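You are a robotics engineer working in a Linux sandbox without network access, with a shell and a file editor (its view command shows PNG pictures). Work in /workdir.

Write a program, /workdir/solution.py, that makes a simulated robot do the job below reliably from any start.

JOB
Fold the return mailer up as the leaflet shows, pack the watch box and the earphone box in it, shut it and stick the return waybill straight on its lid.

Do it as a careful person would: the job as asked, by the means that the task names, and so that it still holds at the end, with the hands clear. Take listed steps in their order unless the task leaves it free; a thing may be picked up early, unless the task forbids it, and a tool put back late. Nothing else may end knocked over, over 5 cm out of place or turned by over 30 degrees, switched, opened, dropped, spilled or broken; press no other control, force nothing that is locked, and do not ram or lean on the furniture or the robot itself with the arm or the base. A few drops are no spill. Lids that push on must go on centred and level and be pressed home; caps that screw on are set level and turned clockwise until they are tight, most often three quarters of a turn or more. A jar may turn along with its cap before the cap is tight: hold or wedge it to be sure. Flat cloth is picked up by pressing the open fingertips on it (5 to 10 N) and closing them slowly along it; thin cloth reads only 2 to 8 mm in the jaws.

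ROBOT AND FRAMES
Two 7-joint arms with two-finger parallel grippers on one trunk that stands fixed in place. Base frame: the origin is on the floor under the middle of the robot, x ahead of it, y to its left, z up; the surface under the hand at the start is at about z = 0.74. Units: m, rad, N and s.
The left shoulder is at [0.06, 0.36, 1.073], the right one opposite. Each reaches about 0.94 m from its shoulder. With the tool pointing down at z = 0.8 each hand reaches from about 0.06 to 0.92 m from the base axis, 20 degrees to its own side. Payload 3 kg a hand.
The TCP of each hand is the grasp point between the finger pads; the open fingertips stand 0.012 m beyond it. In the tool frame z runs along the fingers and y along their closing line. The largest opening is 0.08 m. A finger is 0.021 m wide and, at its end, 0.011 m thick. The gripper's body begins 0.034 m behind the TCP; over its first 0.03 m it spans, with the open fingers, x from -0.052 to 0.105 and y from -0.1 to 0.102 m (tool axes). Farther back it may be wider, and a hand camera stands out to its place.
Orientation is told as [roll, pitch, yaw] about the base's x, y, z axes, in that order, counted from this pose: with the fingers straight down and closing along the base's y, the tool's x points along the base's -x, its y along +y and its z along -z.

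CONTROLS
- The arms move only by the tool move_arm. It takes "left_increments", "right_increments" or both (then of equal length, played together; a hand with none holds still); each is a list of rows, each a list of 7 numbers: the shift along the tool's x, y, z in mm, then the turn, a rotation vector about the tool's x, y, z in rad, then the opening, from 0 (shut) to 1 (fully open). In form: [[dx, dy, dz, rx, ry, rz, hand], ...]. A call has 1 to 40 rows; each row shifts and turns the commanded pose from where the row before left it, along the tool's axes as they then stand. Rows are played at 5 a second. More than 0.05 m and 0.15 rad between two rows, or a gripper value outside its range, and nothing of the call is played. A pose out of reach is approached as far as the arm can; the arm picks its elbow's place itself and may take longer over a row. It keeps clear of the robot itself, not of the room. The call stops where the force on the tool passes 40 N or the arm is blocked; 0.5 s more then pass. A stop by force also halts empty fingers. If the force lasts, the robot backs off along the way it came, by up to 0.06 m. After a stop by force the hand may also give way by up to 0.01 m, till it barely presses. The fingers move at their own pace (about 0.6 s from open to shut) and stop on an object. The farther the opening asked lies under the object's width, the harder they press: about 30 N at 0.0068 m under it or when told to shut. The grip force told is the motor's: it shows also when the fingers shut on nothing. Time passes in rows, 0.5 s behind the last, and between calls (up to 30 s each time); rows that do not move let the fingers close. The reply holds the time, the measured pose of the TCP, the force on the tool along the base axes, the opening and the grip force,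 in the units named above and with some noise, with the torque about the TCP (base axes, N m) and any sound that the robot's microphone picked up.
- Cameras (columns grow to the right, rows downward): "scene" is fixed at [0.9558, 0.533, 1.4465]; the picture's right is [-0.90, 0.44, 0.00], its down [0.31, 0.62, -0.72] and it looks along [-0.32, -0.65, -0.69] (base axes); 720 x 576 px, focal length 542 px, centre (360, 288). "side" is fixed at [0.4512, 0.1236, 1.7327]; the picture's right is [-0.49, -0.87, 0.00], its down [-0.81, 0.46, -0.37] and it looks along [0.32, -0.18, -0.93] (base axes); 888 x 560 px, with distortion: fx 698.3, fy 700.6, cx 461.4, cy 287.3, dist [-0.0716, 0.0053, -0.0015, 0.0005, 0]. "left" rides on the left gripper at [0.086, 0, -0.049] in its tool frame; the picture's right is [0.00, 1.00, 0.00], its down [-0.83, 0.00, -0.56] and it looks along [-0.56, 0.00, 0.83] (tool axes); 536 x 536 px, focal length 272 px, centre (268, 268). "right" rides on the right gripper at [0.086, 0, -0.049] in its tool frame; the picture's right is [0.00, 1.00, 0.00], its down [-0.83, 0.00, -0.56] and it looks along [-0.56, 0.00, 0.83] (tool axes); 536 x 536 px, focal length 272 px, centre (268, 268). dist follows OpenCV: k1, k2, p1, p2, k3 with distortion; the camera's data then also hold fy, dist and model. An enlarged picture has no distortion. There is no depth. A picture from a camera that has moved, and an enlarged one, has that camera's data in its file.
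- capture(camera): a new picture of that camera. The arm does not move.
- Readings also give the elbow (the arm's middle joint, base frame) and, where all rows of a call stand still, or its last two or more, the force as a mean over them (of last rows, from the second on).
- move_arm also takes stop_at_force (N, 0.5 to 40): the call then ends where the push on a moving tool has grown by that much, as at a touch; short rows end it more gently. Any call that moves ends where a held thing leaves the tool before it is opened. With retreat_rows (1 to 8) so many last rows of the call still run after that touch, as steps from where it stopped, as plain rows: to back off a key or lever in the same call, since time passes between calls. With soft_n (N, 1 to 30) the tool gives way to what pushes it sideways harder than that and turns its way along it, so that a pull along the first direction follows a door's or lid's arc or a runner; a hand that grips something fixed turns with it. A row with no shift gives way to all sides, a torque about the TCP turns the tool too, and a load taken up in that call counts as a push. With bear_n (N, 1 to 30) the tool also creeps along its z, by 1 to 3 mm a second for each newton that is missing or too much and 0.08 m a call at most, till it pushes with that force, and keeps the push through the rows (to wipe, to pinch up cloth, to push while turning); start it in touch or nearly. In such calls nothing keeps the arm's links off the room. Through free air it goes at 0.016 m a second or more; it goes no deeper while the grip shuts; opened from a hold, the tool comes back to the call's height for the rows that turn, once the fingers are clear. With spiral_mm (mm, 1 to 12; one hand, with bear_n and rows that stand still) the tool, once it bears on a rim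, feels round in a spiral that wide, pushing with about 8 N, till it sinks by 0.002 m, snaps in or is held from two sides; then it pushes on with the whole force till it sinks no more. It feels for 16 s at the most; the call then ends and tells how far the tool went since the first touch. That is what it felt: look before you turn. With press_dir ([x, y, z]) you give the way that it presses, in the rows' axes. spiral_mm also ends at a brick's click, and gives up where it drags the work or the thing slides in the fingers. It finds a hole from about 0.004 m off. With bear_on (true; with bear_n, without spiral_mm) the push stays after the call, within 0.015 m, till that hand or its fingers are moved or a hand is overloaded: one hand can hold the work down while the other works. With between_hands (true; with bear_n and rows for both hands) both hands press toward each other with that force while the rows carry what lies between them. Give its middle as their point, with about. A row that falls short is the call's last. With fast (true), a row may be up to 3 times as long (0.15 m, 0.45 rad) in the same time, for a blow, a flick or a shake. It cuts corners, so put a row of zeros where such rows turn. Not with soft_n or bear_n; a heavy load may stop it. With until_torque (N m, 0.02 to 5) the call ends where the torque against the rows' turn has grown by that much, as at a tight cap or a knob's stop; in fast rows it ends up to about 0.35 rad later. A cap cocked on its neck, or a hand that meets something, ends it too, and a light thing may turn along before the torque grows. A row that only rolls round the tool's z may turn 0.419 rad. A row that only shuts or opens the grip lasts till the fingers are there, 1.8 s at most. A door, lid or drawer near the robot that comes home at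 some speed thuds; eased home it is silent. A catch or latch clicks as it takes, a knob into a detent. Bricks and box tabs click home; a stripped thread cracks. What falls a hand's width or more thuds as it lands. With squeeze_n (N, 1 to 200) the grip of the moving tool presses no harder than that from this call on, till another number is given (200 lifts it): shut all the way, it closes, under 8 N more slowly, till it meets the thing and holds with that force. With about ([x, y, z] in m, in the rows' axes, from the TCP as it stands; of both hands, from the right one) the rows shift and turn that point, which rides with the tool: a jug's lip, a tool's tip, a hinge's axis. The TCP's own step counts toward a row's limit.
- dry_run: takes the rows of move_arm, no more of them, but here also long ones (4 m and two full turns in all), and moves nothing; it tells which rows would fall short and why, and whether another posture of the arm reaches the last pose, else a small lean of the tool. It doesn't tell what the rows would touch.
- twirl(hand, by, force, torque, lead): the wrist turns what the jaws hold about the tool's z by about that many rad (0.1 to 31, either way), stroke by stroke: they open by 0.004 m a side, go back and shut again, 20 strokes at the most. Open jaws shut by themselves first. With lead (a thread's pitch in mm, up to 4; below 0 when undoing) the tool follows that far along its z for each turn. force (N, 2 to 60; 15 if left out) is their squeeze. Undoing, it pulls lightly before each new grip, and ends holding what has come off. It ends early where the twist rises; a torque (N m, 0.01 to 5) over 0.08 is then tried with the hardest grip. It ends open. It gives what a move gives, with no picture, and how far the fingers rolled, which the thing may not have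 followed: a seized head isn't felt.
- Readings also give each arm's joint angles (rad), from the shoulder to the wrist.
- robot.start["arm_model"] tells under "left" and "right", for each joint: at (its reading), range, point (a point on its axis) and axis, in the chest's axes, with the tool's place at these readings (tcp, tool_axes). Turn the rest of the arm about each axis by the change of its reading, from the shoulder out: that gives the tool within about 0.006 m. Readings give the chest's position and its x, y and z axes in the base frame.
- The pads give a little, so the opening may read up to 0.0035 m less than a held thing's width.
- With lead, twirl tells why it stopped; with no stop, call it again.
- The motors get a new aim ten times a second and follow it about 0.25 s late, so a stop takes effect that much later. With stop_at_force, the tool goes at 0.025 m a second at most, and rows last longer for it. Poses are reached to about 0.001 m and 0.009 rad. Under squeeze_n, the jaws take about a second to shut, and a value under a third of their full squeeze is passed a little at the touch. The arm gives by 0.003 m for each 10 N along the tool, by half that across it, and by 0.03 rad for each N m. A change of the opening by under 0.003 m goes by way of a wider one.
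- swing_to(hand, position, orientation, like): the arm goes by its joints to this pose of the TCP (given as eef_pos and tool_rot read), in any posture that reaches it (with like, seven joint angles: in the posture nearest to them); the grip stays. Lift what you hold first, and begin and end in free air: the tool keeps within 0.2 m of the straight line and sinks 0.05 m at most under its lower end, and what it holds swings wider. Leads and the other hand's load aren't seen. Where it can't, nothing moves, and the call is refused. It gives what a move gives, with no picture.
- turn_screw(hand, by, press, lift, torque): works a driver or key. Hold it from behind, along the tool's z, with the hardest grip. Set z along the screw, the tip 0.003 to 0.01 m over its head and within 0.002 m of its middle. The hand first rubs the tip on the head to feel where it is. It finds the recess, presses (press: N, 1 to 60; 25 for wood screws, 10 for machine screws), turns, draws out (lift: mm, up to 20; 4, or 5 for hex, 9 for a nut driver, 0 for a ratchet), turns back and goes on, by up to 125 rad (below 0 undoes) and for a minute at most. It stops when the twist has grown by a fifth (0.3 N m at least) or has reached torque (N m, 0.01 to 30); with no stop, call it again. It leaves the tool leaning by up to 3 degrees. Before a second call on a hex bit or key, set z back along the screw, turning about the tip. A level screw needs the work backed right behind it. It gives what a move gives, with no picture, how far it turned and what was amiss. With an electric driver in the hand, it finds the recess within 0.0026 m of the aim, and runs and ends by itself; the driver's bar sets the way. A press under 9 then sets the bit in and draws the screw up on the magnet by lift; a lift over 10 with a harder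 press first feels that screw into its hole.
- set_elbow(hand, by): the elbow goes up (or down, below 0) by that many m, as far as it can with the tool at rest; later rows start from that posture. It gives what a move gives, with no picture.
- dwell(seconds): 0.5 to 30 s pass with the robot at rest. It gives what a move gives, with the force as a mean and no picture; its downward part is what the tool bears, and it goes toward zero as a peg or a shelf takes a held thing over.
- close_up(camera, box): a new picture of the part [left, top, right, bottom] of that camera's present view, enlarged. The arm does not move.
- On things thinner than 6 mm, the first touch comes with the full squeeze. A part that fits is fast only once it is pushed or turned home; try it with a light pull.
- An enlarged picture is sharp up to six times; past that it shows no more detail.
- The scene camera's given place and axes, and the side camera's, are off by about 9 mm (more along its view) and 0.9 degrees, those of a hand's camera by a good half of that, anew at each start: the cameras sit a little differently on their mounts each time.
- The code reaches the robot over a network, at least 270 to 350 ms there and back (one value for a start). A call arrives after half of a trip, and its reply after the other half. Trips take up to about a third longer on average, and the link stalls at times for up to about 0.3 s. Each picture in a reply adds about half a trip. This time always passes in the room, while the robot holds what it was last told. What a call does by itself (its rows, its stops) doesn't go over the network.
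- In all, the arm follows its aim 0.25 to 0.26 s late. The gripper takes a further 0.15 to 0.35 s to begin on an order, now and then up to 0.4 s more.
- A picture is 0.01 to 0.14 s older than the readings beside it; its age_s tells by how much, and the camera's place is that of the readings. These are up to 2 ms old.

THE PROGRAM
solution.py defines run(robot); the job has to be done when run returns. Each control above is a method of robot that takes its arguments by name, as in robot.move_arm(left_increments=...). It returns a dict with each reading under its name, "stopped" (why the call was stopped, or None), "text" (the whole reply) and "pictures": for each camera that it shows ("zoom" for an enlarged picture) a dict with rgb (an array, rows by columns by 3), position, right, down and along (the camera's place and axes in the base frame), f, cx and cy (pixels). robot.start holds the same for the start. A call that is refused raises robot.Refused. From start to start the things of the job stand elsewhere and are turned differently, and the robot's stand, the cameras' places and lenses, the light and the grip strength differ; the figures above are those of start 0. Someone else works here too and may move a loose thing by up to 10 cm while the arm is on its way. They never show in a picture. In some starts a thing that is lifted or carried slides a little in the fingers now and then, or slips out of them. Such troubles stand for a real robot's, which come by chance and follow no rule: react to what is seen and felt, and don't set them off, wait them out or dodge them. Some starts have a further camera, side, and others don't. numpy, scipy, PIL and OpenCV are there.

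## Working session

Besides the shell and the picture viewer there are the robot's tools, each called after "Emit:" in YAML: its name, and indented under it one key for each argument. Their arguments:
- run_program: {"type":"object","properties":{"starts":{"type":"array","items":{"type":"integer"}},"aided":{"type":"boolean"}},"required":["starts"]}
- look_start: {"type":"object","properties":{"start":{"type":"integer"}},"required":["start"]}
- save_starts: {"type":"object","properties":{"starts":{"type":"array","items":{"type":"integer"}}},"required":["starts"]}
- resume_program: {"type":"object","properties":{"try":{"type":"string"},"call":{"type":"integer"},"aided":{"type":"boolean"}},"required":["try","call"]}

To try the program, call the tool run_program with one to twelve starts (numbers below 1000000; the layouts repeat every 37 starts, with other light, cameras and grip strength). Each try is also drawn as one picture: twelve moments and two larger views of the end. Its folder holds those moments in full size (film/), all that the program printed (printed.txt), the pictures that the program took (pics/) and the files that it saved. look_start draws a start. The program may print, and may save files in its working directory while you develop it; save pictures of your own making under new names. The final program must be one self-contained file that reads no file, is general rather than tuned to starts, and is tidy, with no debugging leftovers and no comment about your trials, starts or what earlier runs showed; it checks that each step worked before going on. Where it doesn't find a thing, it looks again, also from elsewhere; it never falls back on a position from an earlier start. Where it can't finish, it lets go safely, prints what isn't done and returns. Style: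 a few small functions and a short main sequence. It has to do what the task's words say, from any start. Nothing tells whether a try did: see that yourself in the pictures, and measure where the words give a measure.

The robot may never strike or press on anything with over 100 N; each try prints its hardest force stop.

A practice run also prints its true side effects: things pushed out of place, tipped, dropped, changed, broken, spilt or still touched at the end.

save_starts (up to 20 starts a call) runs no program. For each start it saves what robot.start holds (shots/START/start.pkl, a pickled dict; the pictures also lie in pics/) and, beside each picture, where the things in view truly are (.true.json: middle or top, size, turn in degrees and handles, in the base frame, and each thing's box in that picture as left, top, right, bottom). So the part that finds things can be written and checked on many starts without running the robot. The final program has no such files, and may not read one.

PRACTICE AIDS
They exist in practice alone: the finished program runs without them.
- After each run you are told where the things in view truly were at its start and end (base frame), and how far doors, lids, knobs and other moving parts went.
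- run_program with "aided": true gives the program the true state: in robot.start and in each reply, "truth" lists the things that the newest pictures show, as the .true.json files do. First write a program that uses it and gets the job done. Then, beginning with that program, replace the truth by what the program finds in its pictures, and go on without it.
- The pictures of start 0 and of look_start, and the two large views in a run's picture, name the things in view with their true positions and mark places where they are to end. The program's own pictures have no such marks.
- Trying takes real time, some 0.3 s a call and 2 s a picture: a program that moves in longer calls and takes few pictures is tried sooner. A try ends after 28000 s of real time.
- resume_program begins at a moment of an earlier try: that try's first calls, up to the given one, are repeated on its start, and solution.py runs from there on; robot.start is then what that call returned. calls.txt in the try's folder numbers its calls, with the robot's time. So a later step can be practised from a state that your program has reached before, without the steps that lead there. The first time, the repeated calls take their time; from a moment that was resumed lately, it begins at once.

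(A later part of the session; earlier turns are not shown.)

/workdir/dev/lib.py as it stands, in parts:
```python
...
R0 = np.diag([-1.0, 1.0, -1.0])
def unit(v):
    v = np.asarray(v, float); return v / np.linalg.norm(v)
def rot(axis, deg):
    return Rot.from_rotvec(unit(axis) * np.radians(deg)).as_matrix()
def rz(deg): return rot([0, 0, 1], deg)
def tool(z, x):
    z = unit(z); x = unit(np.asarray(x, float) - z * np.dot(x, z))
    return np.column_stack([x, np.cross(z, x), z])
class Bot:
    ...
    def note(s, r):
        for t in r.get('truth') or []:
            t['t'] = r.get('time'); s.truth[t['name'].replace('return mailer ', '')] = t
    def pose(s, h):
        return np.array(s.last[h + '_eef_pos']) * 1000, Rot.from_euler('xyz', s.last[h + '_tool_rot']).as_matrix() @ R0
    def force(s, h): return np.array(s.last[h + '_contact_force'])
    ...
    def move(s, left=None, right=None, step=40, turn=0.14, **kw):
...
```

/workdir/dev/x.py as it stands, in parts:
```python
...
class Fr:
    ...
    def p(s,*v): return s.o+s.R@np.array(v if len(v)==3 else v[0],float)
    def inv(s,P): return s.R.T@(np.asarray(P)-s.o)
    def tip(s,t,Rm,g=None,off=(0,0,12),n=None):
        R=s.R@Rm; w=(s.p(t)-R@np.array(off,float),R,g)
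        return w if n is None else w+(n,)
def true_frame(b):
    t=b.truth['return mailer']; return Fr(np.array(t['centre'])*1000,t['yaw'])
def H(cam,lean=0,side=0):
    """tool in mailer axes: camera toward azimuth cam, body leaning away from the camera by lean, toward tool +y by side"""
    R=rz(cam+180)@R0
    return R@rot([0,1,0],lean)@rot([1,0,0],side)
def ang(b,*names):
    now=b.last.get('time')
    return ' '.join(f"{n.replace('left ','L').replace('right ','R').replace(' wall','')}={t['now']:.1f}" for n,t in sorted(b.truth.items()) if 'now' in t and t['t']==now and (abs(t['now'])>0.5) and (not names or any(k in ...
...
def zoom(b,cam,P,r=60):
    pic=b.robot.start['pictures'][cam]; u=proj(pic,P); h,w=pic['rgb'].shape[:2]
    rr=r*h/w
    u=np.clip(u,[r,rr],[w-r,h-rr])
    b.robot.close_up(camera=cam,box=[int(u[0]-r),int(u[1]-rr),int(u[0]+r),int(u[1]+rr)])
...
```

Emit:
run_program:
  starts: [17]
  aided: true

```text
start 17: the program ran to its end; ended at 17 s after 8 calls; force stops 0; side effects: return box is still touched; picture: runs/012_start17/film.png
truly, at the start (base frame, m): return mailer middle [0.496, -0.049, 0.741], turned -85.0 degrees; watch box middle [0.57, 0.255, 0.749], turned -16.0 degrees; return mailer inside top [0.5, -0.049, 0.743], turned -85.0 degrees; earphone box middle [0.752, 0.164, 0.749], turned -120.0 degrees; return waybill middle [0.515, -0.358, 0.815], turned -88.0 degrees; return mailer left back ear middle [0.576, 0.086, 0.741], turned to 0.0 degrees (shut 90.0, open 0.0); return mailer left lid wing middle [0.67, 0.083, 0.741], turned to 0.0 degrees (shut 90.0, open 0.0); return mailer left inner wall middle [0.477, 0.154, 0.741], turned to 0.0 degrees (shut 90.0, open 0.0); return mailer left wall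 top middle [0.48, 0.12, 0.741], turned to 0.0 degrees (shut 90.0, open 0.0); return mailer left outer wall middle [0.484, 0.086, 0.741], turned to 0.0 degrees (shut 90.0, open 0.0); label feeder middle [0.547, -0.357, 0.777], turned -88.0 degrees; return mailer right inner wall middle [0.514, -0.252, 0.741], turned to 0.0 degrees (shut 90.0, open 0.0); return mailer right wall top middle [0.511, -0.218, 0.741], turned to 0.0 degrees (shut 90.0, open 0.0); return mailer lid middle [0.68, -0.032, 0.741], turned to -0.0 degrees (shut 90.0, open 0.0); return mailer right outer wall middle [0.508, -0.183, 0.741], turned to 0.0 degrees (shut 90.0, open 0.0); return mailer back wall middle [0.589, -0.04, 0.741], turned to -0.0 degrees (shut 90.0, open 0.0)
truly, at the end (base frame, m): return mailer middle [0.496, -0.049, 0.741], turned -85.0 degrees; watch box middle [0.57, 0.255, 0.749], turned -16.0 degrees; return mailer inside top [0.5, -0.049, 0.743], turned -85.0 degrees; earphone box middle [0.752, 0.164, 0.749], turned -120.0 degrees; return waybill middle [0.515, -0.358, 0.815], turned -88.0 degrees; return mailer front wall middle [0.404, -0.058, 0.742], turned to 0.0 degrees (shut 90.0, open 0.0); return mailer back wall middle [0.589, -0.041, 0.741], turned to 0.0 degrees (shut 90.0, open 0.0); return mailer left inner wall middle [0.478, 0.154, 0.744], turned to 1.1 degrees (shut 90.0, open 0.0); return mailer right outer wall middle [0.508, -0.184, 0.741], turned to 0.0 degrees (shut 90.0, open 0.0); return mailer left wall top middle [0.481, 0.12, 0.742], turned to 1.0 degrees (shut 90.0, open 0.0); return mailer right front ear middle [0.416, -0.184, 0.742], turned to 0.0 degrees (shut 90.0, open 0.0); return mailer right back ear middle [0.599, -0.168, 0.742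], turned to 0.0 degrees (shut 90.0, open 0.0); return mailer left outer wall middle [0.484, 0.085, 0.742], turned to 0.5 degrees (shut 90.0, open 0.0); return mailer right wall top middle [0.512, -0.218, 0.742], turned to -0.0 degrees (shut 90.0, open 0.0); return mailer left back ear middle [0.576, 0.086, 0.742], turned to 0.0 degrees (shut 90.0, open 0.0); return mailer left front ear middle [0.393, 0.069, 0.742], turned to 0.0 degrees (shut 90.0, open 0.0)
truly, parts that move: return mailer left back ear turns from 90 (shut) to 0 (open) degrees: 0 at the start, 0 to 0 on the way, 0 at the end; return mailer left lid wing turns from 90 (shut) to 0 (open) degrees: 0 at the start, 0 to 0 on the way, 0 at the end; return mailer left inner wall turns from 90 (shut) to 0 (open) degrees: 0 at the start, 0 to 1.1 on the way, 1.1 at the end; return mailer left wall top turns from 90 (shut) to 0 (open) degrees: 0 at the start, 0 to 1 on the way, 1 at the end; return mailer left outer wall turns from 90 (shut) to 0 (open) degrees: 0 at the start, 0 to 0.5 on the way, 0.5 at the end; return mailer right inner wall turns from 90 (shut) to 0 (open) degrees: 0 at the start, 0 to 0 on the way, 0 at the end; return mailer right wall top turns from 90 (shut) to 0 (open) degrees: 0 at the start, 0 to 0 on the way, -0 at the end; return mailer lid turns from 90 (shut) to 0 (open) degrees: -0 at the start, -0 to -0 on the way, -0 at the end
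in L [-233.9   -0.7    1.5] [-6.   0.4 -0.2] [ 1.5 -5.4 17. ] 
up L [-198.    -0.2   81.9] [-0.4 -0.3  0. ] [ 3.7 -5.  16. ] Linner=1.1 Lwall top=1.0
out L [-270.6    0.    90.7] [ 0.6 -0.5  0. ] [ 1.8 -4.5 16.1] Linner=1.1 Lwall top=1.0
```

View /tmp/m.png

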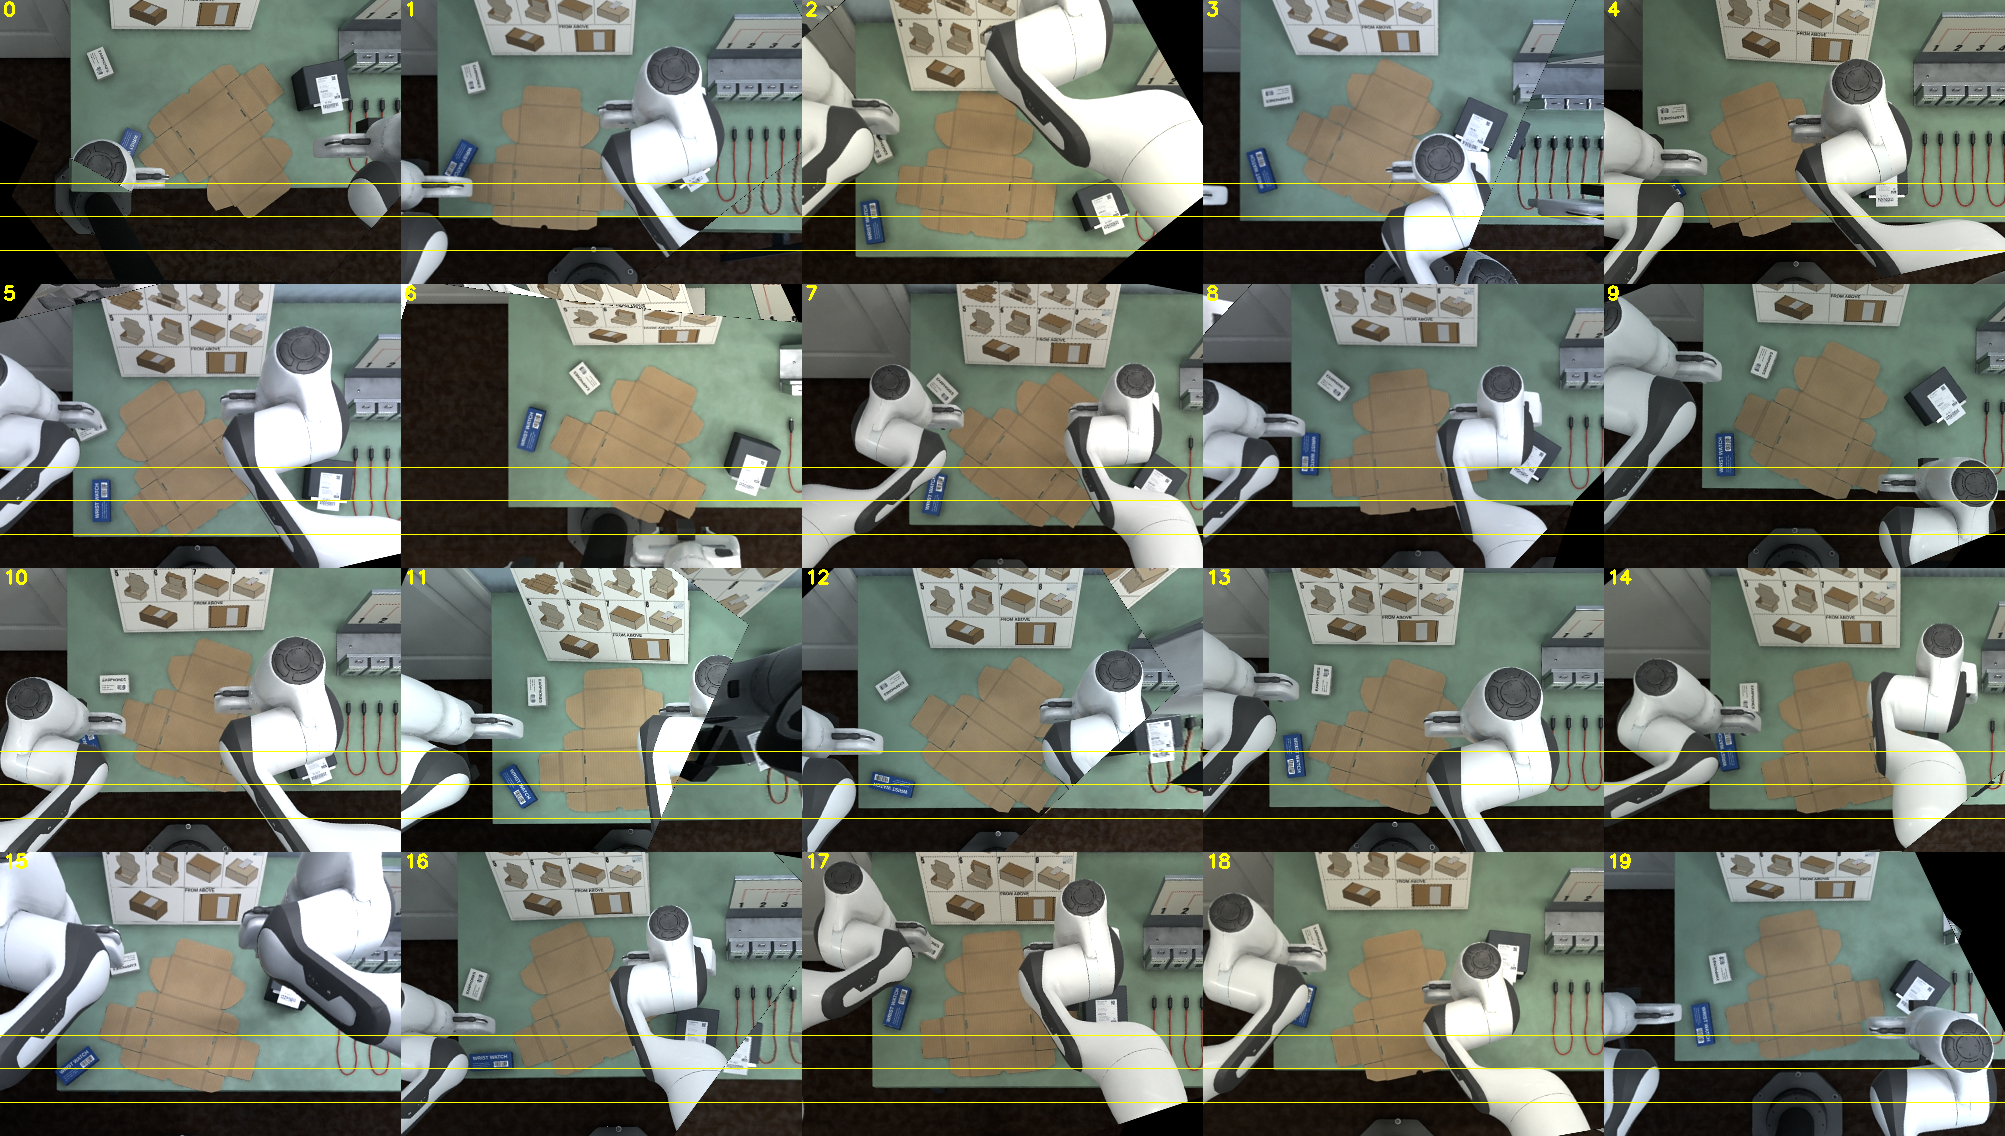

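```bash
cd /workdir; cat > dev/e3.py <<'E'
def run(robot):
    b=Bot(robot); M=true_frame(b)
    RL=H(-90,12)
    def rep(t): print(t,'L',M.R.T@b.force('left'),'R',M.R.T@b.force('right'),ang(b),M.inv(np.array(b.truth['return mailer']['centre'])*1000),b.truth['return mailer']['tilt'],np.array(b.last['right_joint angles']))
    off=(-9,0,12)
    b.move(left=[M.tip((0,70,120),RL,1,off)],right=[([450,-330,1000],rz(60)@R0,0)])
    b.move(left=[M.tip((0,70,12),RL,1,off)])
    b.move(left=[M.tip((0,70,5),RL,1,off,n=6),M.tip((0,70,1),RL,1,off,n=6),(None,None,None,2)]); rep('press')
    N=Fr([405,-30],-90)
    b.move(left=[N.tip((0,70,1),RL,1,off),(None,None,None,2)],step=8); rep('drag'); print(b.truth['return mailer'])
    b.move(left=[N.tip((0,70,60),RL,1,off)])
    M=true_frame(b)
    RL=H(0,25)
    b.move(left=[M.tip((-85,30,60),RL,0)]); b.move(left=[M.tip((-85,30,12),RL,0)]); b.move(left=[M.tip((-85,30,3),RL,0,n=10)]); rep('hold')
    RR=H(120,35)
    b.move(right=[M.tip((70,-150,120),RR,0)]); rep('a')
    b.move(right=[M.tip((70,-150,-20),RR,0)]); rep('b')
    def at(a,r=50,d=12):
        c,s=np.cos(np.radians(a)),np.sin(np.radians(a))
        return M.tip((70,-61.5-r*c-d*s,1.5+r*s-d*c),RR,0)
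    b.move(right=[at(-5)],step=10); rep('c')
    prev=0
    for top in (20,45,70,90,110):
        b.move(right=[at(a) for a in range(prev,top+1,5)]+[(None,None,None,2)],step=5); rep(top)
        b.move(right=[at(a) for a in range(top,max(top-70,0)-1,-10)]+[(None,None,None,4)],step=10); rep('back')
        prev=max(top-70,0)
    robot.dwell(seconds=20); b.move(right=[(None,None,None,1)]); rep('later')
    zoom(b,'scene',M.p(0,0,30),150)
E
cat dev/lib.py dev/x.py dev/e3.py > solution.py
```

```text
(no output)
```

Emit:
run_program:
  starts: [17]
  aided: true

```text
start 17: the program ran to its end; ended at 72 s after 24 calls; force stops 4, the hardest at 53 N; side effects: return box is still touched; picture: runs/013_start17/film.png
truly, at the start (base frame, m): return mailer middle [0.496, -0.049, 0.741], turned -85.0 degrees; watch box middle [0.57, 0.255, 0.749], turned -16.0 degrees; return mailer inside top [0.5, -0.049, 0.743], turned -85.0 degrees; earphone box middle [0.752, 0.164, 0.749], turned -120.0 degrees; return waybill middle [0.515, -0.358, 0.815], turned -88.0 degrees; return mailer left back ear middle [0.576, 0.086, 0.741], turned to 0.0 degrees (shut 90.0, open 0.0); return mailer left lid wing middle [0.67, 0.083, 0.741], turned to 0.0 degrees (shut 90.0, open 0.0); return mailer left inner wall middle [0.477, 0.154, 0.741], turned to 0.0 degrees (shut 90.0, open 0.0); return mailer left wall top middle [0.48, 0.12, 0.741], turned to 0.0 degrees (shut 90.0, open 0.0); return mailer left outer wall middle [0.484, 0.086, 0.741], turned to 0.0 degrees (shut 90.0, open 0.0); label feeder middle [0.547, -0.357, 0.777], turned -88.0 degrees; return mailer right inner wall middle [0.514, -0.252, 0.741], turned to 0.0 degrees (shut 90.0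, open 0.0); return mailer right wall top middle [0.511, -0.218, 0.741], turned to 0.0 degrees (shut 90.0, open 0.0); return mailer lid middle [0.68, -0.032, 0.741], turned to -0.0 degrees (shut 90.0, open 0.0); return mailer right outer wall middle [0.508, -0.183, 0.741], turned to 0.0 degrees (shut 90.0, open 0.0); return mailer back wall middle [0.589, -0.04, 0.741], turned to -0.0 degrees (shut 90.0, open 0.0)
truly, at the end (base frame, m): return mailer middle [0.454, -0.044, 0.741], turned -85.0 degrees; watch box middle [0.57, 0.255, 0.749], turned -16.0 degrees; return mailer inside top [0.458, -0.044, 0.743], turned -85.0 degrees; earphone box middle [0.752, 0.164, 0.749], turned -120.0 degrees; return waybill middle [0.515, -0.358, 0.815], turned -88.0 degrees; return mailer left outer wall middle [0.442, 0.09, 0.741], turned to 0.0 degrees (shut 90.0, open 0.0); return mailer left back ear middle [0.534, 0.091, 0.742], turned to 0.0 degrees (shut 90.0, open 0.0); return mailer left wall top middle [0.439, 0.125, 0.741], turned to 0.0 degrees (shut 90.0, open 0.0); return mailer right front ear middle [0.375, -0.179, 0.742], turned to 0.1 degrees (shut 90.0, open 0.0); return mailer back wall middle [0.547, -0.036, 0.741], turned to 0.0 degrees (shut 90.0, open 0.0); return mailer left inner wall middle [0.436, 0.159, 0.742], turned to 0.0 degrees (shut 90.0, open 0.0); return mailer front wall middle [0.362, -0.052, 0.742], turned to 0.0 degrees (shut 90.0, open 0.0); return mailer left front ear middle [0.352, 0.075, 0.742], turned to 0.0 degrees (shut 90.0, open 0.0); return mailer left lid wing middle [0.629, 0.088, 0.742], turned to 0.0 degrees (shut 90.0, open 0.0); return mailer lid middle [0.638, -0.027, 0.741], turned to -0.0 degrees (shut 90.0, open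 0.0); return mailer right outer wall middle [0.467, -0.178, 0.741], turned to -0.0 degrees (shut 90.0, open 0.0)
truly, parts that move: return mailer left back ear turns from 90 (shut) to 0 (open) degrees: 0 at the start, 0 to 0 on the way, 0 at the end; return mailer left lid wing turns from 90 (shut) to 0 (open) degrees: 0 at the start, 0 to 0 on the way, 0 at the end; return mailer left inner wall turns from 90 (shut) to 0 (open) degrees: 0 at the start, 0 to 0 on the way, 0 at the end; return mailer left wall top turns from 90 (shut) to 0 (open) degrees: 0 at the start, 0 to 0 on the way, 0 at the end; return mailer left outer wall turns from 90 (shut) to 0 (open) degrees: 0 at the start, 0 to 0 on the way, 0 at the end; return mailer right inner wall turns from 90 (shut) to 0 (open) degrees: 0 at the start, 0 to 0 on the way, 0 at the end; return mailer right wall top turns from 90 (shut) to 0 (open) degrees: 0 at the start, 0 to 0 on the way, 0 at the end; return mailer lid turns from 90 (shut) to 0 (open) degrees: -0 at the start, -0 to -0 on the way, -0 at the end
press L [ 1.2 -2.6  4.1] R [-0.3  0.1 -0.4]  [0. 0. 1.] 0 [ 0.2 -0.4 -0.1  2.7 -0.1  0.9 -0.9]
drag L [0.1 1.5 7.3] R [-0.4  0.7 -0.5]  [ -6.9 -44.6   1. ] 0 [ 0.2 -0.4 -0.1  2.7 -0.1  0.9 -0.9]
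{'name': 'return mailer', 'centre': [0.451, -0.046, 0.741], 'size': [0.206, 0.123, 0.003], 'yaw': -85.0, 'tilt': 0, 'foot_top_z': [0.74, 0.743], 't': 11.3}
hold L [-0.7 -2.4 10.8] R [ 0.2 -0.   0. ]  [0. 0. 1.] 0 [ 0.2 -0.4 -0.1  2.7 -0.1  0.9 -0.9]
a L [-0.9  0.3  9. ] R [ 0.2 -0.3  1. ]  [0. 0. 1.] 0 [-0.2 -1.2  1.7  3.   2.   0.7 -3.6]
b L [-0.  -1.4 10.8] R [-0.2 -0.1 -0.1]  [0. 0. 1.] 0 [-0.3 -1.5  2.3  2.8  2.6  0.8 -3.6]
STOP stopped in row 5 (right hand): the force on the tool passed its limit at 45 N (the readings are from after the stop); the commanded pose is now the measured one
c L [-1.  -0.   3.3] R [-1.1 -4.   4.8]  [0.3 3.  1. ] 0 [-0.4 -1.5  2.2  2.8  2.6  0.9 -3.6]
20 L [-2.9  0.3  3. ] R [ 12.4 -14.5  19.3]  [-0.7  3.1  1. ] 0 [-0.2 -1.7  2.3  2.9  2.7  1.  -3.6]
STOP stopped in row 3 (right hand): the force on the tool passed its limit at 53 N (the readings are from after the stop); the commanded pose is now the measured one
back L [-0.   0.7  0.6] R [-0.7  0.4  1.4]  [0.3 3.  2. ] 0 [-0.2 -1.7  2.3  2.9  2.7  1.  -3.6]
45 L [0.  0.1 1.2] R [ 4.5 -1.5  7.3]  [-0.7  3.1  2. ] 0 [-0.2 -1.7  2.4  2.8  2.7  1.  -3.6]
STOP stopped in row 4 (right hand): the force on the tool passed its limit at 45 N (the readings are from after the stop); the commanded pose is now the measured one
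back L [ 0.5 -0.7  1.8] R [-1.5 -0.3  2. ]  [-0.7  3.1  2. ] 0 [-0.2 -1.7  2.4  2.8  2.7  0.9 -3.6]
70 L [-0.7 -0.5  0.3] R [2.5 1.1 4.5]  [-1.7  3.2  2. ] 0 [-0.2 -1.7  2.4  2.8  2.7  0.9 -3.6]
back L [ 0.1 -0.  -0.5] R [-1.5 -6.  18.2]  [-1.7  3.2  1. ] 0 [-0.2 -1.7  2.5  2.7  2.7  0.8 -3.6]
STOP stopped in row 16 (right hand): the force on the tool passed its limit at 43 N (the readings are from after the stop); the commanded pose is now the measured one
90 L [-0.6  0.6  0.3] R [ 0.1 -3.3 -1. ]  [-1.7  3.2  1. ] 0 [-0.2 -1.7  2.4  2.8  2.7  1.  -3.6]
back L [ 0.2 -0.5 -0.3] R [ 10.6 -25.  -16.5]  [-1.7  3.2  1. ] 0 [-0.2 -1.7  2.4  2.8  2.7  1.  -3.6]
110 L [ 0.8 -1.   0.7] R [-0.9  0.6  0. ]  [-1.7  3.2  1. ] 0 [-0.2 -1.7  2.3  2.9  2.7  1.  -3.6]
back L [ 0.3 -0.3  0. ] R [ 0.1 -0.1  0.3]  [-1.7  3.2  1. ] 0 [-0.  -1.6  2.4  2.9  2.7  0.8 -3.6]
later L [ 0.2 -0.5  1. ] R [-0.5 -0.4  0.4]  [-1.7  3.2  1. ] 0 [-0.  -1.6  2.4  2.9  2.7  0.8 -3.6]
```

```bash
cd /workdir; cat > dev/kin.py <<'E'
def skew_rot(a, t):
    K = np.array([[0, -a[2], a[1]], [a[2], 0, -a[0]], [-a[1], a[0], 0]])
    return np.eye(3) + np.sin(t) * K + (1 - np.cos(t)) * K @ K
def rotvec(R):
    return cv2.Rodrigues(R)[0].ravel()
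class Kin:
    def __init__(s, start, h):
        m = start['arm_model'][h]; C = np.array(start['chest axes']).T; c = np.array(start['chest position']) * 1000
        s.q0 = np.array(m['at']); s.lim = np.array(m['range']); s.h = h
        s.P = np.array(m['point']) @ C.T * 1000 + c; s.A = np.array([unit(a) for a in m['axis']]) @ C.T
        s.tcp = C @ m['tcp'] * 1000 + c; X = np.array(m['tool_axes']) @ C.T; s.R = tool(X[2], X[0])
        s.inward = -1 if h == 'left' else 1
    def fk(s, q):
        R, t, P, A = np.eye(3), np.zeros(3), [], []
        for p, a, d in zip(s.P, s.A, q - s.q0):
            P.append(R @ p + t); A.append(R @ a); Q = skew_rot(a, d)
            t = t + R @ (p - Q @ p); R = R @ Q
        return R @ s.tcp + t, R @ s.R, np.array(P), np.array(A)
    def step(s, q, p, R, n=4, pull=0.0):
        for _ in range(n):
            tp, tR, P, A = s.fk(q)
            e = np.r_[(p - tp) / 1000, 0.3 * rotvec(R @ tR.T)]
            J = np.vstack([np.cross(A, (tp - P) / 1000).T, 0.3 * A.T])
            G = J.T @ np.linalg.inv(J @ J.T + 1e-4 * np.eye(6)); dq = G @ e
            q = np.clip(q + dq * min(1, 0.3 / (np.abs(dq).max() + 1e-9)), s.lim[:, 0], s.lim[:, 1])
        tp, tR, _, _ = s.fk(q)
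        return q, np.linalg.norm(p - tp) + 300 * np.linalg.norm(rotvec(R @ tR.T))
    def exact(s, p, R, swivel):
        """postures for this pose with the elbow swung outward by swivel degrees"""
        best = None
        return best
    def balls(s, q, g=1.0):
        tp, R, P, A = s.fk(q); out = [(tp + R @ b[:3], b[3]) for b in hand_balls(g)]
        w, a6 = P[5], A[5] * s.inward; a5 = A[4] * np.sign(A[4] @ (w - P[3])); z = R[:, 2]
        for d in (125, 160, 200, 245): out.append((tp - z * d, 47))
        out += [(w - a6 * 5, 54), (w + a6 * 55, 54), (w + (tp - z * 207 - w) / 2, 48)]
        for d, o, r in ((15, 75, 44), (55, 92, 36), (95, 92, 34), (135, 80, 34), (175, 55, 45), (215, 15, 60), (260, 0, 60)):
            out.append((w - a5 * d + a6 * o, r))
        out += [(P[3], 75), ((P[3] + w - a5 * 260) / 2, 68), (P[2], 65), ((P[2] + P[1]) / 2, 65)]
        return np.array([np.r_[c, r] for c, r in out])
def hand_balls(g):
    o = []
    for sg in (-1, 1):
        o += [(x, sg * (40 * g + 5.5), z, 6) for x in (-4, 4) for z in (6, -2)]
        o += [(0, sg * (40 * g + 13), -14, 9), (0, sg * (40 * g + 17), -27, 11), (0, sg * 62, -125, 32)]
    o += [(0, y, -55, 22) for y in np.linspace(-80, 80, 9)] + [(0, y, -78, 28) for y in np.linspace(-76, 76, 7)]
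    o += [(-38, y, z, 15) for y in (-6, 6) for z in (-52, -75)] + [(92, 0, -57, 20), (70, 0, -72, 9), (50, 0, -86, 9)]
    return np.array(o, float)
def gap(a, b):
    return (np.linalg.norm(a[:, None, :3] - b[None, :, :3], axis=2) - a[:, None, 3] - b[None, :, 3]).min()
E
cat > /tmp/t.py <<'E'
exec(open('dev/lib.py').read()); exec(open('dev/x.py').read()); exec(open('dev/kin.py').read())
import pickle
np.set_printoptions(precision=2)
st=pickle.load(open('shots/17/start.pkl','rb'))
K={h:Kin(st,h) for h in('left','right')}
def track(h,q,way):
    k=K[h]; p,R,_,_=k.fk(q)
    for P,Q in way:
        v=rotvec(R.T@Q); n=int(max(np.linalg.norm(P-p)/20,np.linalg.norm(v)/.07))+1
        for i in range(1,n+1): q,e=k.step(q,p+(P-p)*i/n,R@Rot.from_rotvec(v*i/n).as_matrix(),2)
        p,R=np.array(P,float),Q; print(h,q,round(e,1))
    return q
ql=track('left',K['left'].q0,[([500,200,950],rot([1,0,0],-30)@R0),([500,109.5,900],R0)])
qr=track('right',K['right'].q0,[([500,-200,950],rot([0,1,0],-40)@rz(30)@R0),([500,-109.5,900],R0)])
print('true [0.091, -0.058, 0.147, 2.517, 0.827, 0.73, -0.41] [-0.497, -0.124, 0.73, 2.581, -1.892, 0.087, 1.599]')
print(gap(K['left'].balls(ql),K['right'].balls(qr)))
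track('right',K['right'].q0,[([500,-200,950],R0),([500,-200,950],rz(90)@R0),([500,-200,950],rz(-60)@R0)])
print('true [0.197, -0.058, 0.154, 2.478, 0.014, 0.719, 0.34] [0.241, -0.052, 0.108, 2.477, 0.01, 0.719, -1.227] [0.159, -0.052, 0.192, 2.478, 0.012, 0.716, 1.384]')
track('left',K['left'].q0,[([500,300,1000],rz(-90)@R0),([500,250,900],rot([1,0,0],-50)@rz(-90)@R0)])
print('true [0.155, 0.131, -0.168, 2.484, 1.178, 1.005, -2.505]')
E
python3 /tmp/t.py
```

```text
left [ 0.09 -0.06  0.14  2.52  0.83  0.73 -0.41] 0.0
left [ 0.27  0.16  0.24  2.37 -0.06  0.62  0.56] 0.0
right [-0.45 -0.11  0.68  2.58 -1.9   0.1   1.6 ] 0.7
right [-0.27  0.21  0.77  2.37 -0.25  0.63  0.7 ] 0.0
true [0.091, -0.058, 0.147, 2.517, 0.827, 0.73, -0.41] [-0.497, -0.124, 0.73, 2.581, -1.892, 0.087, 1.599]
10.99612612167249
right [ 0.2  -0.05  0.15  2.48  0.01  0.72  0.34] 0.0
right [ 0.24 -0.05  0.11  2.48  0.01  0.71 -1.23] 0.0
right [ 0.17 -0.05  0.18  2.48  0.01  0.72  1.39] 0.0
true [0.197, -0.058, 0.154, 2.478, 0.014, 0.719, 0.34] [0.241, -0.052, 0.108, 2.477, 0.01, 0.719, -1.227] [0.159, -0.052, 0.192, 2.478, 0.012, 0.716, 1.384]
left [ 0.1  -0.21  0.03  2.51  0.01  0.85 -1.44] 0.0
left [ 0.16  0.13 -0.17  2.48  1.18  1.01 -2.5 ] 0.0
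true [0.155, 0.131, -0.168, 2.484, 1.178, 1.005, -2.505]
```

```bash
cd /workdir; sed -i 's/((15, 75, 44), (55, 92, 36), (95, 92, 34), (135, 80, 34)/((15, 78, 47), (55, 94, 40), (95, 94, 38), (135, 82, 36)/' dev/kin.py
python3 - <<'E'
s=open('/workdir/dev/e3.py').read()
s=s.replace("RL=H(-90,12)","RL=H(-90,0)").replace("off=(-9,0,12)","off=(0,0,12)").replace("right=[([450,-330,1000],rz(60)@R0,0)]","right=[([450,-330,1000],rz(110)@R0,0)]")
s=s.replace("    b.move(left=[N.tip((0,70,60),RL,1,off)])\n    M=true_frame(b)\n","""    b.move(left=[N.tip((0,70,60),RL,1,off)])
    M=true_frame(b)
    if M.o[0]>415:
        b.move(left=[M.tip((0,70,12),RL,1,off)])
        b.move(left=[M.tip((0,70,5),RL,1,off,n=6),M.tip((0,70,2),RL,1,off,n=6),(None,None,None,2)]); rep('press')
        b.move(left=[M.tip((0,70-2*(M.o[0]-405),2),RL,1,off),(None,None,None,2)],step=8); rep('drag')
        b.move(left=[(b.cmd['left'][0]+[0,0,60],None)])
        M=true_frame(b)
""").replace("RR=H(120,35)","RR=H(100,35)")
open('/workdir/dev/e3.py','w').write(s)
E
cat dev/lib.py dev/x.py dev/kin.py dev/e3.py > solution.py
```

```text
(no output)
```

Emit:
run_program:
  starts: [17]
  aided: true

```text
start 17: the program ran to its end; ended at 97 s after 28 calls; force stops 0; side effects: return box is still touched; picture: runs/014_start17/film.png
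truly, at the start (base frame, m): return mailer middle [0.496, -0.049, 0.741], turned -85.0 degrees; watch box middle [0.57, 0.255, 0.749], turned -16.0 degrees; return mailer inside top [0.5, -0.049, 0.743], turned -85.0 degrees; earphone box middle [0.752, 0.164, 0.749], turned -120.0 degrees; return waybill middle [0.515, -0.358, 0.815], turned -88.0 degrees; return mailer left back ear middle [0.576, 0.086, 0.741], turned to 0.0 degrees (shut 90.0, open 0.0); return mailer left lid wing middle [0.67, 0.083, 0.741], turned to 0.0 degrees (shut 90.0, open 0.0); return mailer left inner wall middle [0.477, 0.154, 0.741], turned to 0.0 degrees (shut 90.0, open 0.0); return mailer left wall top middle [0.48, 0.12, 0.741], turned to 0.0 degrees (shut 90.0, open 0.0); return mailer left outer wall middle [0.484, 0.086, 0.741], turned to 0.0 degrees (shut 90.0, open 0.0); label feeder middle [0.547, -0.357, 0.777], turned -88.0 degrees; return mailer right inner wall middle [0.514, -0.252, 0.741], turned to 0.0 degrees (shut 90.0, open 0.0); return mailer right wall top middle [0.511, -0.218, 0.741], turned to 0.0 degrees (shut 90.0, open 0.0); return mailer lid middle [0.68, -0.032, 0.741], turned to -0.0 degrees (shut 90.0, open 0.0); return mailer right outer wall middle [0.508, -0.183, 0.741], turned to 0.0 degrees (shut 90.0, open 0.0); return mailer back wall middle [0.589, -0.04, 0.741], turned to -0.0 degrees (shut 90.0, open 0.0)
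truly, at the end (base frame, m): return mailer middle [0.452, -0.057, 0.741], turned -78.0 degrees; watch box middle [0.57, 0.255, 0.749], turned -16.0 degrees; return mailer inside top [0.456, -0.056, 0.743], turned -78.0 degrees; earphone box middle [0.752, 0.164, 0.749], turned -120.0 degrees; return waybill middle [0.515, -0.358, 0.815], turned -88.0 degrees; return mailer left outer wall middle [0.423, 0.075, 0.742], turned to 0.5 degrees (shut 90.0, open 0.0); return mailer left back ear middle [0.515, 0.087, 0.742], turned to 1.0 degrees (shut 90.0, open 0.0); return mailer front wall middle [0.361, -0.076, 0.742], turned to 0.2 degrees (shut 90.0, open 0.0); return mailer left wall top middle [0.416, 0.109, 0.742], turned to 0.0 degrees (shut 90.0, open 0.0); return mailer right front ear middle [0.39, -0.201, 0.742], turned to 0.0 degrees (shut 90.0, open 0.0); return mailer back wall middle [0.543, -0.037, 0.741], turned to 0.0 degrees (shut 90.0, open 0.0); return mailer left inner wall middle [0.409, 0.143, 0.742], turned to 0.0 degrees (shut 90.0, open 0.0); return mailer left front ear middle [0.335, 0.048, 0.742], turned to 1.0 degrees (shut 90.0, open 0.0); return mailer left lid wing middle [0.609, 0.096, 0.742], turned to 1.2 degrees (shut 90.0, open 0.0); return mailer right outer wall middle [0.481, -0.189, 0.742], turned to 0.2 degrees (shut 90.0, open 0.0); return mailer lid middle [0.632, -0.017, 0.742], turned to 0.1 degrees (shut 90.0, open 0.0)
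truly, parts that move: return mailer left back ear turns from 90 (shut) to 0 (open) degrees: 0 at the start, 0 to 9.1 on the way, 1 at the end; return mailer left lid wing turns from 90 (shut) to 0 (open) degrees: 0 at the start, 0 to 4.7 on the way, 1.2 at the end; return mailer left inner wall turns from 90 (shut) to 0 (open) degrees: 0 at the start, 0 to 0 on the way, 0 at the end; return mailer left wall top turns from 90 (shut) to 0 (open) degrees: 0 at the start, 0 to 0 on the way, 0 at the end; return mailer left outer wall turns from 90 (shut) to 0 (open) degrees: 0 at the start, 0 to 9.8 on the way, 0.5 at the end; return mailer right inner wall turns from 90 (shut) to 0 (open) degrees: 0 at the start, 0 to 0 on the way, 0 at the end; return mailer right wall top turns from 90 (shut) to 0 (open) degrees: 0 at the start, -0.1 to 0 on the way, -0.1 at the end; return mailer lid turns from 90 (shut) to 0 (open) degrees: -0 at the start, -0 to 0.1 on the way, 0.1 at the end
.2]  [0. 0. 1.] 0 [ 0.3 -0.4 -0.2  2.7 -0.1  0.9 -1.8]
drag L [-0.7  2.4  6.3] R [-0.2 -0.3 -0.9]  [ -3.  -22.8   1. ] 0 [ 0.3 -0.4 -0.2  2.7 -0.1  0.9 -1.8]
{'name': 'return mailer', 'centre': [0.473, -0.048, 0.741], 'size': [0.206, 0.123, 0.003], 'yaw': -85.0, 'tilt': 0, 'foot_top_z': [0.74, 0.743], 't': 12.4}
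press L [-1.5 -1.   4.5] R [-0.2 -0.6 -0.1]  [0. 0. 1.] 0 [ 0.3 -0.4 -0.2  2.7 -0.1  0.9 -1.8]
drag L [-0.7  1.8  5.9] R [ 0.6 -0.2 -0.3]  [  3.9 -35.5   1. ] 0 [ 0.3 -0.4 -0.2  2.7 -0.1  0.9 -1.8]
hold L [-0.5 -2.6 13.7] R [ 0.6 -0.5 -0.2]  [0. 0. 1.] 0 [ 0.3 -0.4 -0.2  2.7 -0.1  0.9 -1.8]
a L [ 0.5 -1.5 13.3] R [0.  0.5 0.5]  [0. 0. 1.] 0 [-0.1 -1.   1.9  3.   2.1  0.4 -3.6]
b L [-1.7 -2.4 13.3] R [0.9 0.1 0.6]  [0. 0. 1.] 0 [-0.2 -1.5  2.4  2.8  2.6  0.6 -3.5]
c L [-0.8  1.1 11. ] R [  7.1 -30.8   1.5]  [0.3 4.  1. ] 0 [-0.3 -1.6  2.3  2.7  2.5  0.7 -3.5]
20 L [ 2.6  1.5 11.1] R [ 0.6 -1.1 -1. ] front=5.8 Lback ear=4.2 Lfront ear=3.8 Llid wing=2.7 Louter=4.6 [ 1.9  9.9 10. ] 4 [-0.3 -1.6  2.3  2.8  2.5  0.8 -3.5]
back L [ 1.1  3.9 11.3] R [-7.4 -7.6 27.9] front=5.4 Lback ear=1.9 Lfront ear=1.5 Llid wing=1.7 Louter=2.3 [1.9 9.9 5. ] 2 [-0.3 -1.6  2.3  2.8  2.5  0.7 -3.5]
45 L [ 0.9  3.4 15.5] R [ 1.6 -1.5 -3. ] back=1.9 front=8.7 Lback ear=9.1 Lfront ear=7.6 Llid wing=4.7 Louter=9.8 [ 2.3 14.9 19. ] 10 [-0.3 -1.6  2.2  2.8  2.4  0.8 -3.5]
back L [ 1.3  2.2 10.7] R [-4.3 -1.1 18. ] Lback ear=1.1 Lfront ear=1.0 Llid wing=1.3 [ 3.2 13.8  1. ] 0 [-0.3 -1.6  2.3  2.8  2.5  0.7 -3.5]
70 L [ 1.7  1.5 12.2] R [-0.3 -0.2 -0.7] Lback ear=1.1 Lfront ear=1.0 Llid wing=1.3 [ 3.2 13.8  1. ] 0 [-0.3 -1.6  2.2  2.8  2.4  0.8 -3.6]
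back L [ 2.7  2.2 10.5] R [-7.1 -4.5 29.3] Lback ear=1.1 Lfront ear=1.0 Llid wing=1.3 [ 3.2 13.8  1. ] 0 [-0.3 -1.6  2.3  2.8  2.5  0.7 -3.5]
90 L [ 1.   1.8 11.1] R [-0.9 -0.5 -0.3] Lback ear=1.1 Lfront ear=1.0 Llid wing=1.3 [ 3.2 13.8  1. ] 0 [-0.4 -1.6  2.1  2.8  2.4  0.9 -3.6]
back L [ 1.1  1.8 10.7] R [-0.6  0.8  0.4] Lback ear=1.1 Lfront ear=1.0 Llid wing=1.3 [ 3.2 13.8  1. ] 0 [-0.3 -1.6  2.3  2.8  2.5  0.8 -3.5]
110 L [ 1.2  1.2 10.9] R [0.  0.2 0.2] Lback ear=1.0 Lfront ear=1.0 Llid wing=1.3 [ 3.2 13.8  1. ] 0 [-0.4 -1.7  2.1  2.8  2.4  0.9 -3.6]
back L [ 1.3  1.3 11.5] R [ 0.7  0.8 -0.3] Lback ear=1.0 Lfront ear=1.0 Llid wing=1.3 [ 3.2 13.8  1. ] 0 [-0.3 -1.6  2.2  2.8  2.4  0.8 -3.5]
later L [ 0.5  2.4 12.2] R [ 0.3 -0.1  0. ] Lback ear=1.0 Lfront ear=1.0 Llid wing=1.2 [ 3.2 13.8  1. ] 0 [-0.3 -1.6  2.2  2.8  2.4  0.8 -3.5]
```

```bash
cd /workdir; cat > dev/off.py <<'E'
exec(open('/workdir/dev/lib.py').read()); exec(open('/workdir/dev/x.py').read()); exec(open('/workdir/dev/kin.py').read())
import pickle
np.set_printoptions(precision=2)
st=pickle.load(open('/workdir/shots/17/start.pkl','rb'))
K={h:Kin(st,h) for h in('left','right')}
def track(h,q,way,v=False):
    k=K[h]; p,R,_,_=k.fk(q); worst=0
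    for w in way:
        P,Q=w[0],w[1]
        r=rotvec(R.T@Q); n=int(max(np.linalg.norm(P-p)/20,np.linalg.norm(r)/.07))+1
        for i in range(1,n+1): q,e=k.step(q,p+(P-p)*i/n,R@Rot.from_rotvec(r*i/n).as_matrix(),3); worst=max(worst,e)
        p,R=np.array(P,float),Q
        if v: print(h,q,round(e,1))
    return q,worst
def reach(h,M,t,cam,lean=0,side=0):
    c0=-90-(M.yaw+90)
    way=[M.tip((t[0],t[1],t[2]+150),H(c0+(cam-c0)*f)) for f in (0.33,0.67,1)]+[M.tip(t,H(cam,lean,side))]
    q,e=track(h,K[h].q0,way); k=K[h]
    return q,e,np.minimum(q-k.lim[:,0],k.lim[:,1]-q).min()
E
cat > /tmp/t.py <<'E'
exec(open('/workdir/dev/off.py').read())
for ex in (290,350,450):
  M=Fr([ex+70,-30],-90)
  for a in [(-90,-35,0),(90,25,0),(90,35,0),(0,0,35),(0,0,-35),(-180,0,35),(-180,0,-35),(-180,35,0),(-135,-35,0),(-45,-35,0),(-200,35,0)]:
    q,e,m=reach('right',M,(70,-115,-10),*a); R=M.R@H(*a)
    print(ex,a,R[:,2],q,round(e,1),round(m,2), K['right'].balls(q)[:,0].min().round())
E
python3 /tmp/t.py
```

```text
290 (-90, -35, 0) [ 0.57  0.   -0.82] [-0.75 -0.9   2.3   2.94 -0.07 -0.38  1.81] 1.6 0.1 -121.0
290 (90, 25, 0) [ 0.42  0.   -0.91] [ 0.63  0.36  0.3   2.73 -2.01  0.49 -0.25] 0.1 0.31 105.0
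290 (90, 35, 0) [ 0.57  0.   -0.82] [ 0.57  0.4   0.47  2.76 -2.01  0.76 -0.16] 0.1 0.27 98.0
290 (0, 0, 35) [ 0.57  0.   -0.82] [-0.61 -1.14  2.04  2.86 -0.83 -0.48  0.94] 11.7 0.1 -175.0
290 (0, 0, -35) [-0.57 -0.   -0.82] [ 0.75  0.42  0.05  2.57  0.65  0.71 -1.39] 0.0 0.46 108.0
290 (-180, 0, 35) [-0.57 -0.   -0.82] [0.12 0.51 0.57 2.61 0.2  0.59 2.07] 14.4 0.01 136.0
290 (-180, 0, -35) [ 0.57  0.   -0.82] [-1.4  -0.71  2.86  2.82  1.06 -0.58  2.08] 100.5 0.0 25.0
290 (-180, 35, 0) [-0.    0.57 -0.82] [ 0.53  0.37  0.27  2.75  2.43  0.52 -0.09] 14.4 0.28 109.0
290 (-135, -35, 0) [ 0.41 -0.41 -0.82] [-0.84 -0.71  2.3   2.73  0.16  0.32  2.08] 27.0 0.0 -77.0
290 (-45, -35, 0) [ 0.41  0.41 -0.82] [ 0.69  0.76  0.36  3.04  0.3  -0.58 -0.08] 350.3 0.0 46.0
290 (-200, 35, 0) [ 0.2   0.54 -0.82] [-0.79 -0.8   2.19  2.88  2.74  0.92  0.89] 39.2 0.13 -99.0
350 (-90, -35, 0) [ 0.57  0.   -0.82] [-0.24  0.7   0.97  2.74 -2.18  1.04  2.08] 175.7 0.0 159.0
350 (90, 25, 0) [ 0.42  0.   -0.91] [ 0.75  0.39  0.05  2.62 -2.08  0.37 -0.29] 0.0 0.41 104.0
350 (90, 35, 0) [ 0.57  0.   -0.82] [ 0.68  0.39  0.21  2.67 -2.11  0.63 -0.19] 0.0 0.36 107.0
350 (0, 0, 35) [ 0.57  0.   -0.82] [ 0.42  0.43  0.44  2.69 -2.11  0.71  1.31] 0.1 0.35 119.0
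350 (0, 0, -35) [-0.57 -0.   -0.82] [ 0.54  0.48  0.12  2.44  0.45  0.77 -1.31] 0.0 0.6 123.0
350 (-180, 0, 35) [-0.57 -0.   -0.82] [0.1  0.55 0.5  2.46 0.12 0.71 2.06] 19.4 0.01 143.0
350 (-180, 0, -35) [ 0.57  0.   -0.82] [-1.61 -0.72  2.86  2.78  0.86 -0.58  2.08] 76.7 0.0 64.0
350 (-180, 35, 0) [-0.    0.57 -0.82] [ 0.28  0.43  0.39  2.64  2.22  0.42 -0.02] 19.4 0.4 123.0
350 (-135, -35, 0) [ 0.41 -0.41 -0.82] [ 0.53  0.43  0.41  2.58 -1.34  0.78  2.08] 274.6 0.0 117.0
350 (-45, -35, 0) [ 0.41  0.41 -0.82] [ 0.62  0.72  0.2   2.97  0.11 -0.58 -0.13] 300.8 0.0 103.0
350 (-200, 35, 0) [ 0.2   0.54 -0.82] [-0.35  1.02  0.78  2.93  0.1  -0.58  1.89] 176.2 0.0 162.0
450 (-90, -35, 0) [ 0.57  0.   -0.82] [ 0.3   0.48  0.34  2.5  -2.21  0.57  2.08] 199.3 0.0 129.0
450 (90, 25, 0) [ 0.42  0.   -0.91] [ 0.85  0.5  -0.24  2.4  -2.13  0.17 -0.37] 0.1 0.64 110.0
450 (90, 35, 0) [ 0.57  0.   -0.82] [ 0.77  0.47 -0.08  2.47 -2.22  0.44 -0.25] 0.0 0.57 111.0
450 (0, 0, 35) [ 0.57  0.   -0.82] [ 0.72  0.47 -0.04  2.47 -2.22  0.46  1.31] 0.0 0.57 113.0
450 (0, 0, -35) [-0.57 -0.   -0.82] [ 0.27  0.63  0.26  2.16  0.18  0.91 -1.2 ] 0.0 0.87 149.0
450 (-180, 0, 35) [-0.57 -0.   -0.82] [0.22 0.64 0.3  2.17 0.14 0.91 1.97] 40.4 0.11 151.0
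450 (-180, 0, -35) [ 0.57  0.   -0.82] [ 0.48  0.36  0.1   2.46 -2.36  0.24  2.08] 751.8 0.0 109.0
450 (-180, 35, 0) [-0.    0.57 -0.82] [-0.62  1.04  1.09  2.53  1.07 -0.31  0.62] 40.4 0.27 171.0
450 (-135, -35, 0) [ 0.41 -0.41 -0.82] [ 1.07  0.51 -0.28  2.43 -1.14  0.52  2.08] 186.2 0.0 97.0
450 (-45, -35, 0) [ 0.41  0.41 -0.82] [ 0.43  0.72  0.13  2.75 -0.1  -0.58 -0.2 ] 175.8 0.0 154.0
450 (-200, 35, 0) [ 0.2   0.54 -0.82] [-0.61  1.15  1.02  2.67  0.5  -0.58  1.37] 144.6 0.0 178.0
```

```bash
cd /workdir; cat >> dev/x.py <<'E'
def swing(b,h,w,like=None):
    kw={} if like is None else {'like':[float(v) for v in like]}
    b.last=b.robot.swing_to(hand=h,position=[float(v) for v in np.asarray(w[0])/1000],orientation=[float(v) for v in Rot.from_matrix(w[1]@R0.T).as_euler('xyz')],**kw)
    b.note(b.last); b.cmd[h]=(np.asarray(w[0],float),w[1])
    if b.last['stopped']: print('SWING STOP',b.last['stopped']); b.cmd[h]=b.pose(h)
E
cat > dev/e3.py <<'E'
def run(robot):
    b=Bot(robot); M=true_frame(b)
    RL=H(-90,0)
    def rep(t): print(t,'L',M.R.T@b.force('left'),'R',M.R.T@b.force('right'),ang(b,'front','outer'),M.inv(np.array(b.truth['return mailer']['centre'])*1000),b.truth['return mailer']['tilt'])
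    b.move(left=[M.tip((0,320,120),RL,1)],right=[([450,-330,1000],R0,0)])
    b.move(left=[M.tip((0,320,10),RL,1)])
    b.move(left=[M.tip((0,315,0.9),RL,1,n=8),(None,None,None,2)]); rep('down')
    N=Fr([400,-40],-90)
    b.move(left=[N.tip((0,309,0.9),RL,1),(None,None,None,2)],step=6); rep('drag'); print(b.truth['return mailer'])
    b.move(left=[N.tip((0,315,100),RL,1)])
    M=true_frame(b)
    RL=H(-90,25); off=(-9,0,12)
    b.move(left=[M.tip((-30,-30,100),RL,1,off)]); b.move(left=[M.tip((-30,-30,12),RL,1,off)]); b.move(left=[M.tip((-30,-30,0),RL,1,off,n=10)]); rep('hold')
    RR=H(90,35)
    swing(b,'right',M.tip((80,-160,100),RR),[0.6,0.3,0.3,2.7,-2.1,0.6,-0.2]); rep('a'); print(b.last['right_joint angles'])
    b.move(right=[M.tip((60,-150,-25),RR,0)]); rep('b')
    def at(a,r=50,d=12):
        c,s=np.cos(np.radians(a)),np.sin(np.radians(a))
        return M.tip((60,-61.5-r*c-d*s,1.5+r*s-d*c),RR,0)
    b.move(right=[at(-10)],step=10); rep('c')
    prev=0
    for top in (20,45,70,90,110):
        b.move(right=[at(a) for a in range(prev,top+1,5)]+[(None,None,None,2)],step=5); rep(top)
        b.move(right=[at(a) for a in range(top,max(top-70,-10)-1,-10)]+[(None,None,None,4)],step=10); rep('back')
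        prev=max(top-70,0)
    robot.dwell(seconds=20); b.move(right=[(None,None,None,1)]); rep('later')
    zoom(b,'scene',M.p(0,0,30),150)
E
cat dev/lib.py dev/x.py dev/kin.py dev/e3.py > solution.py
```

```text
(no output)
```

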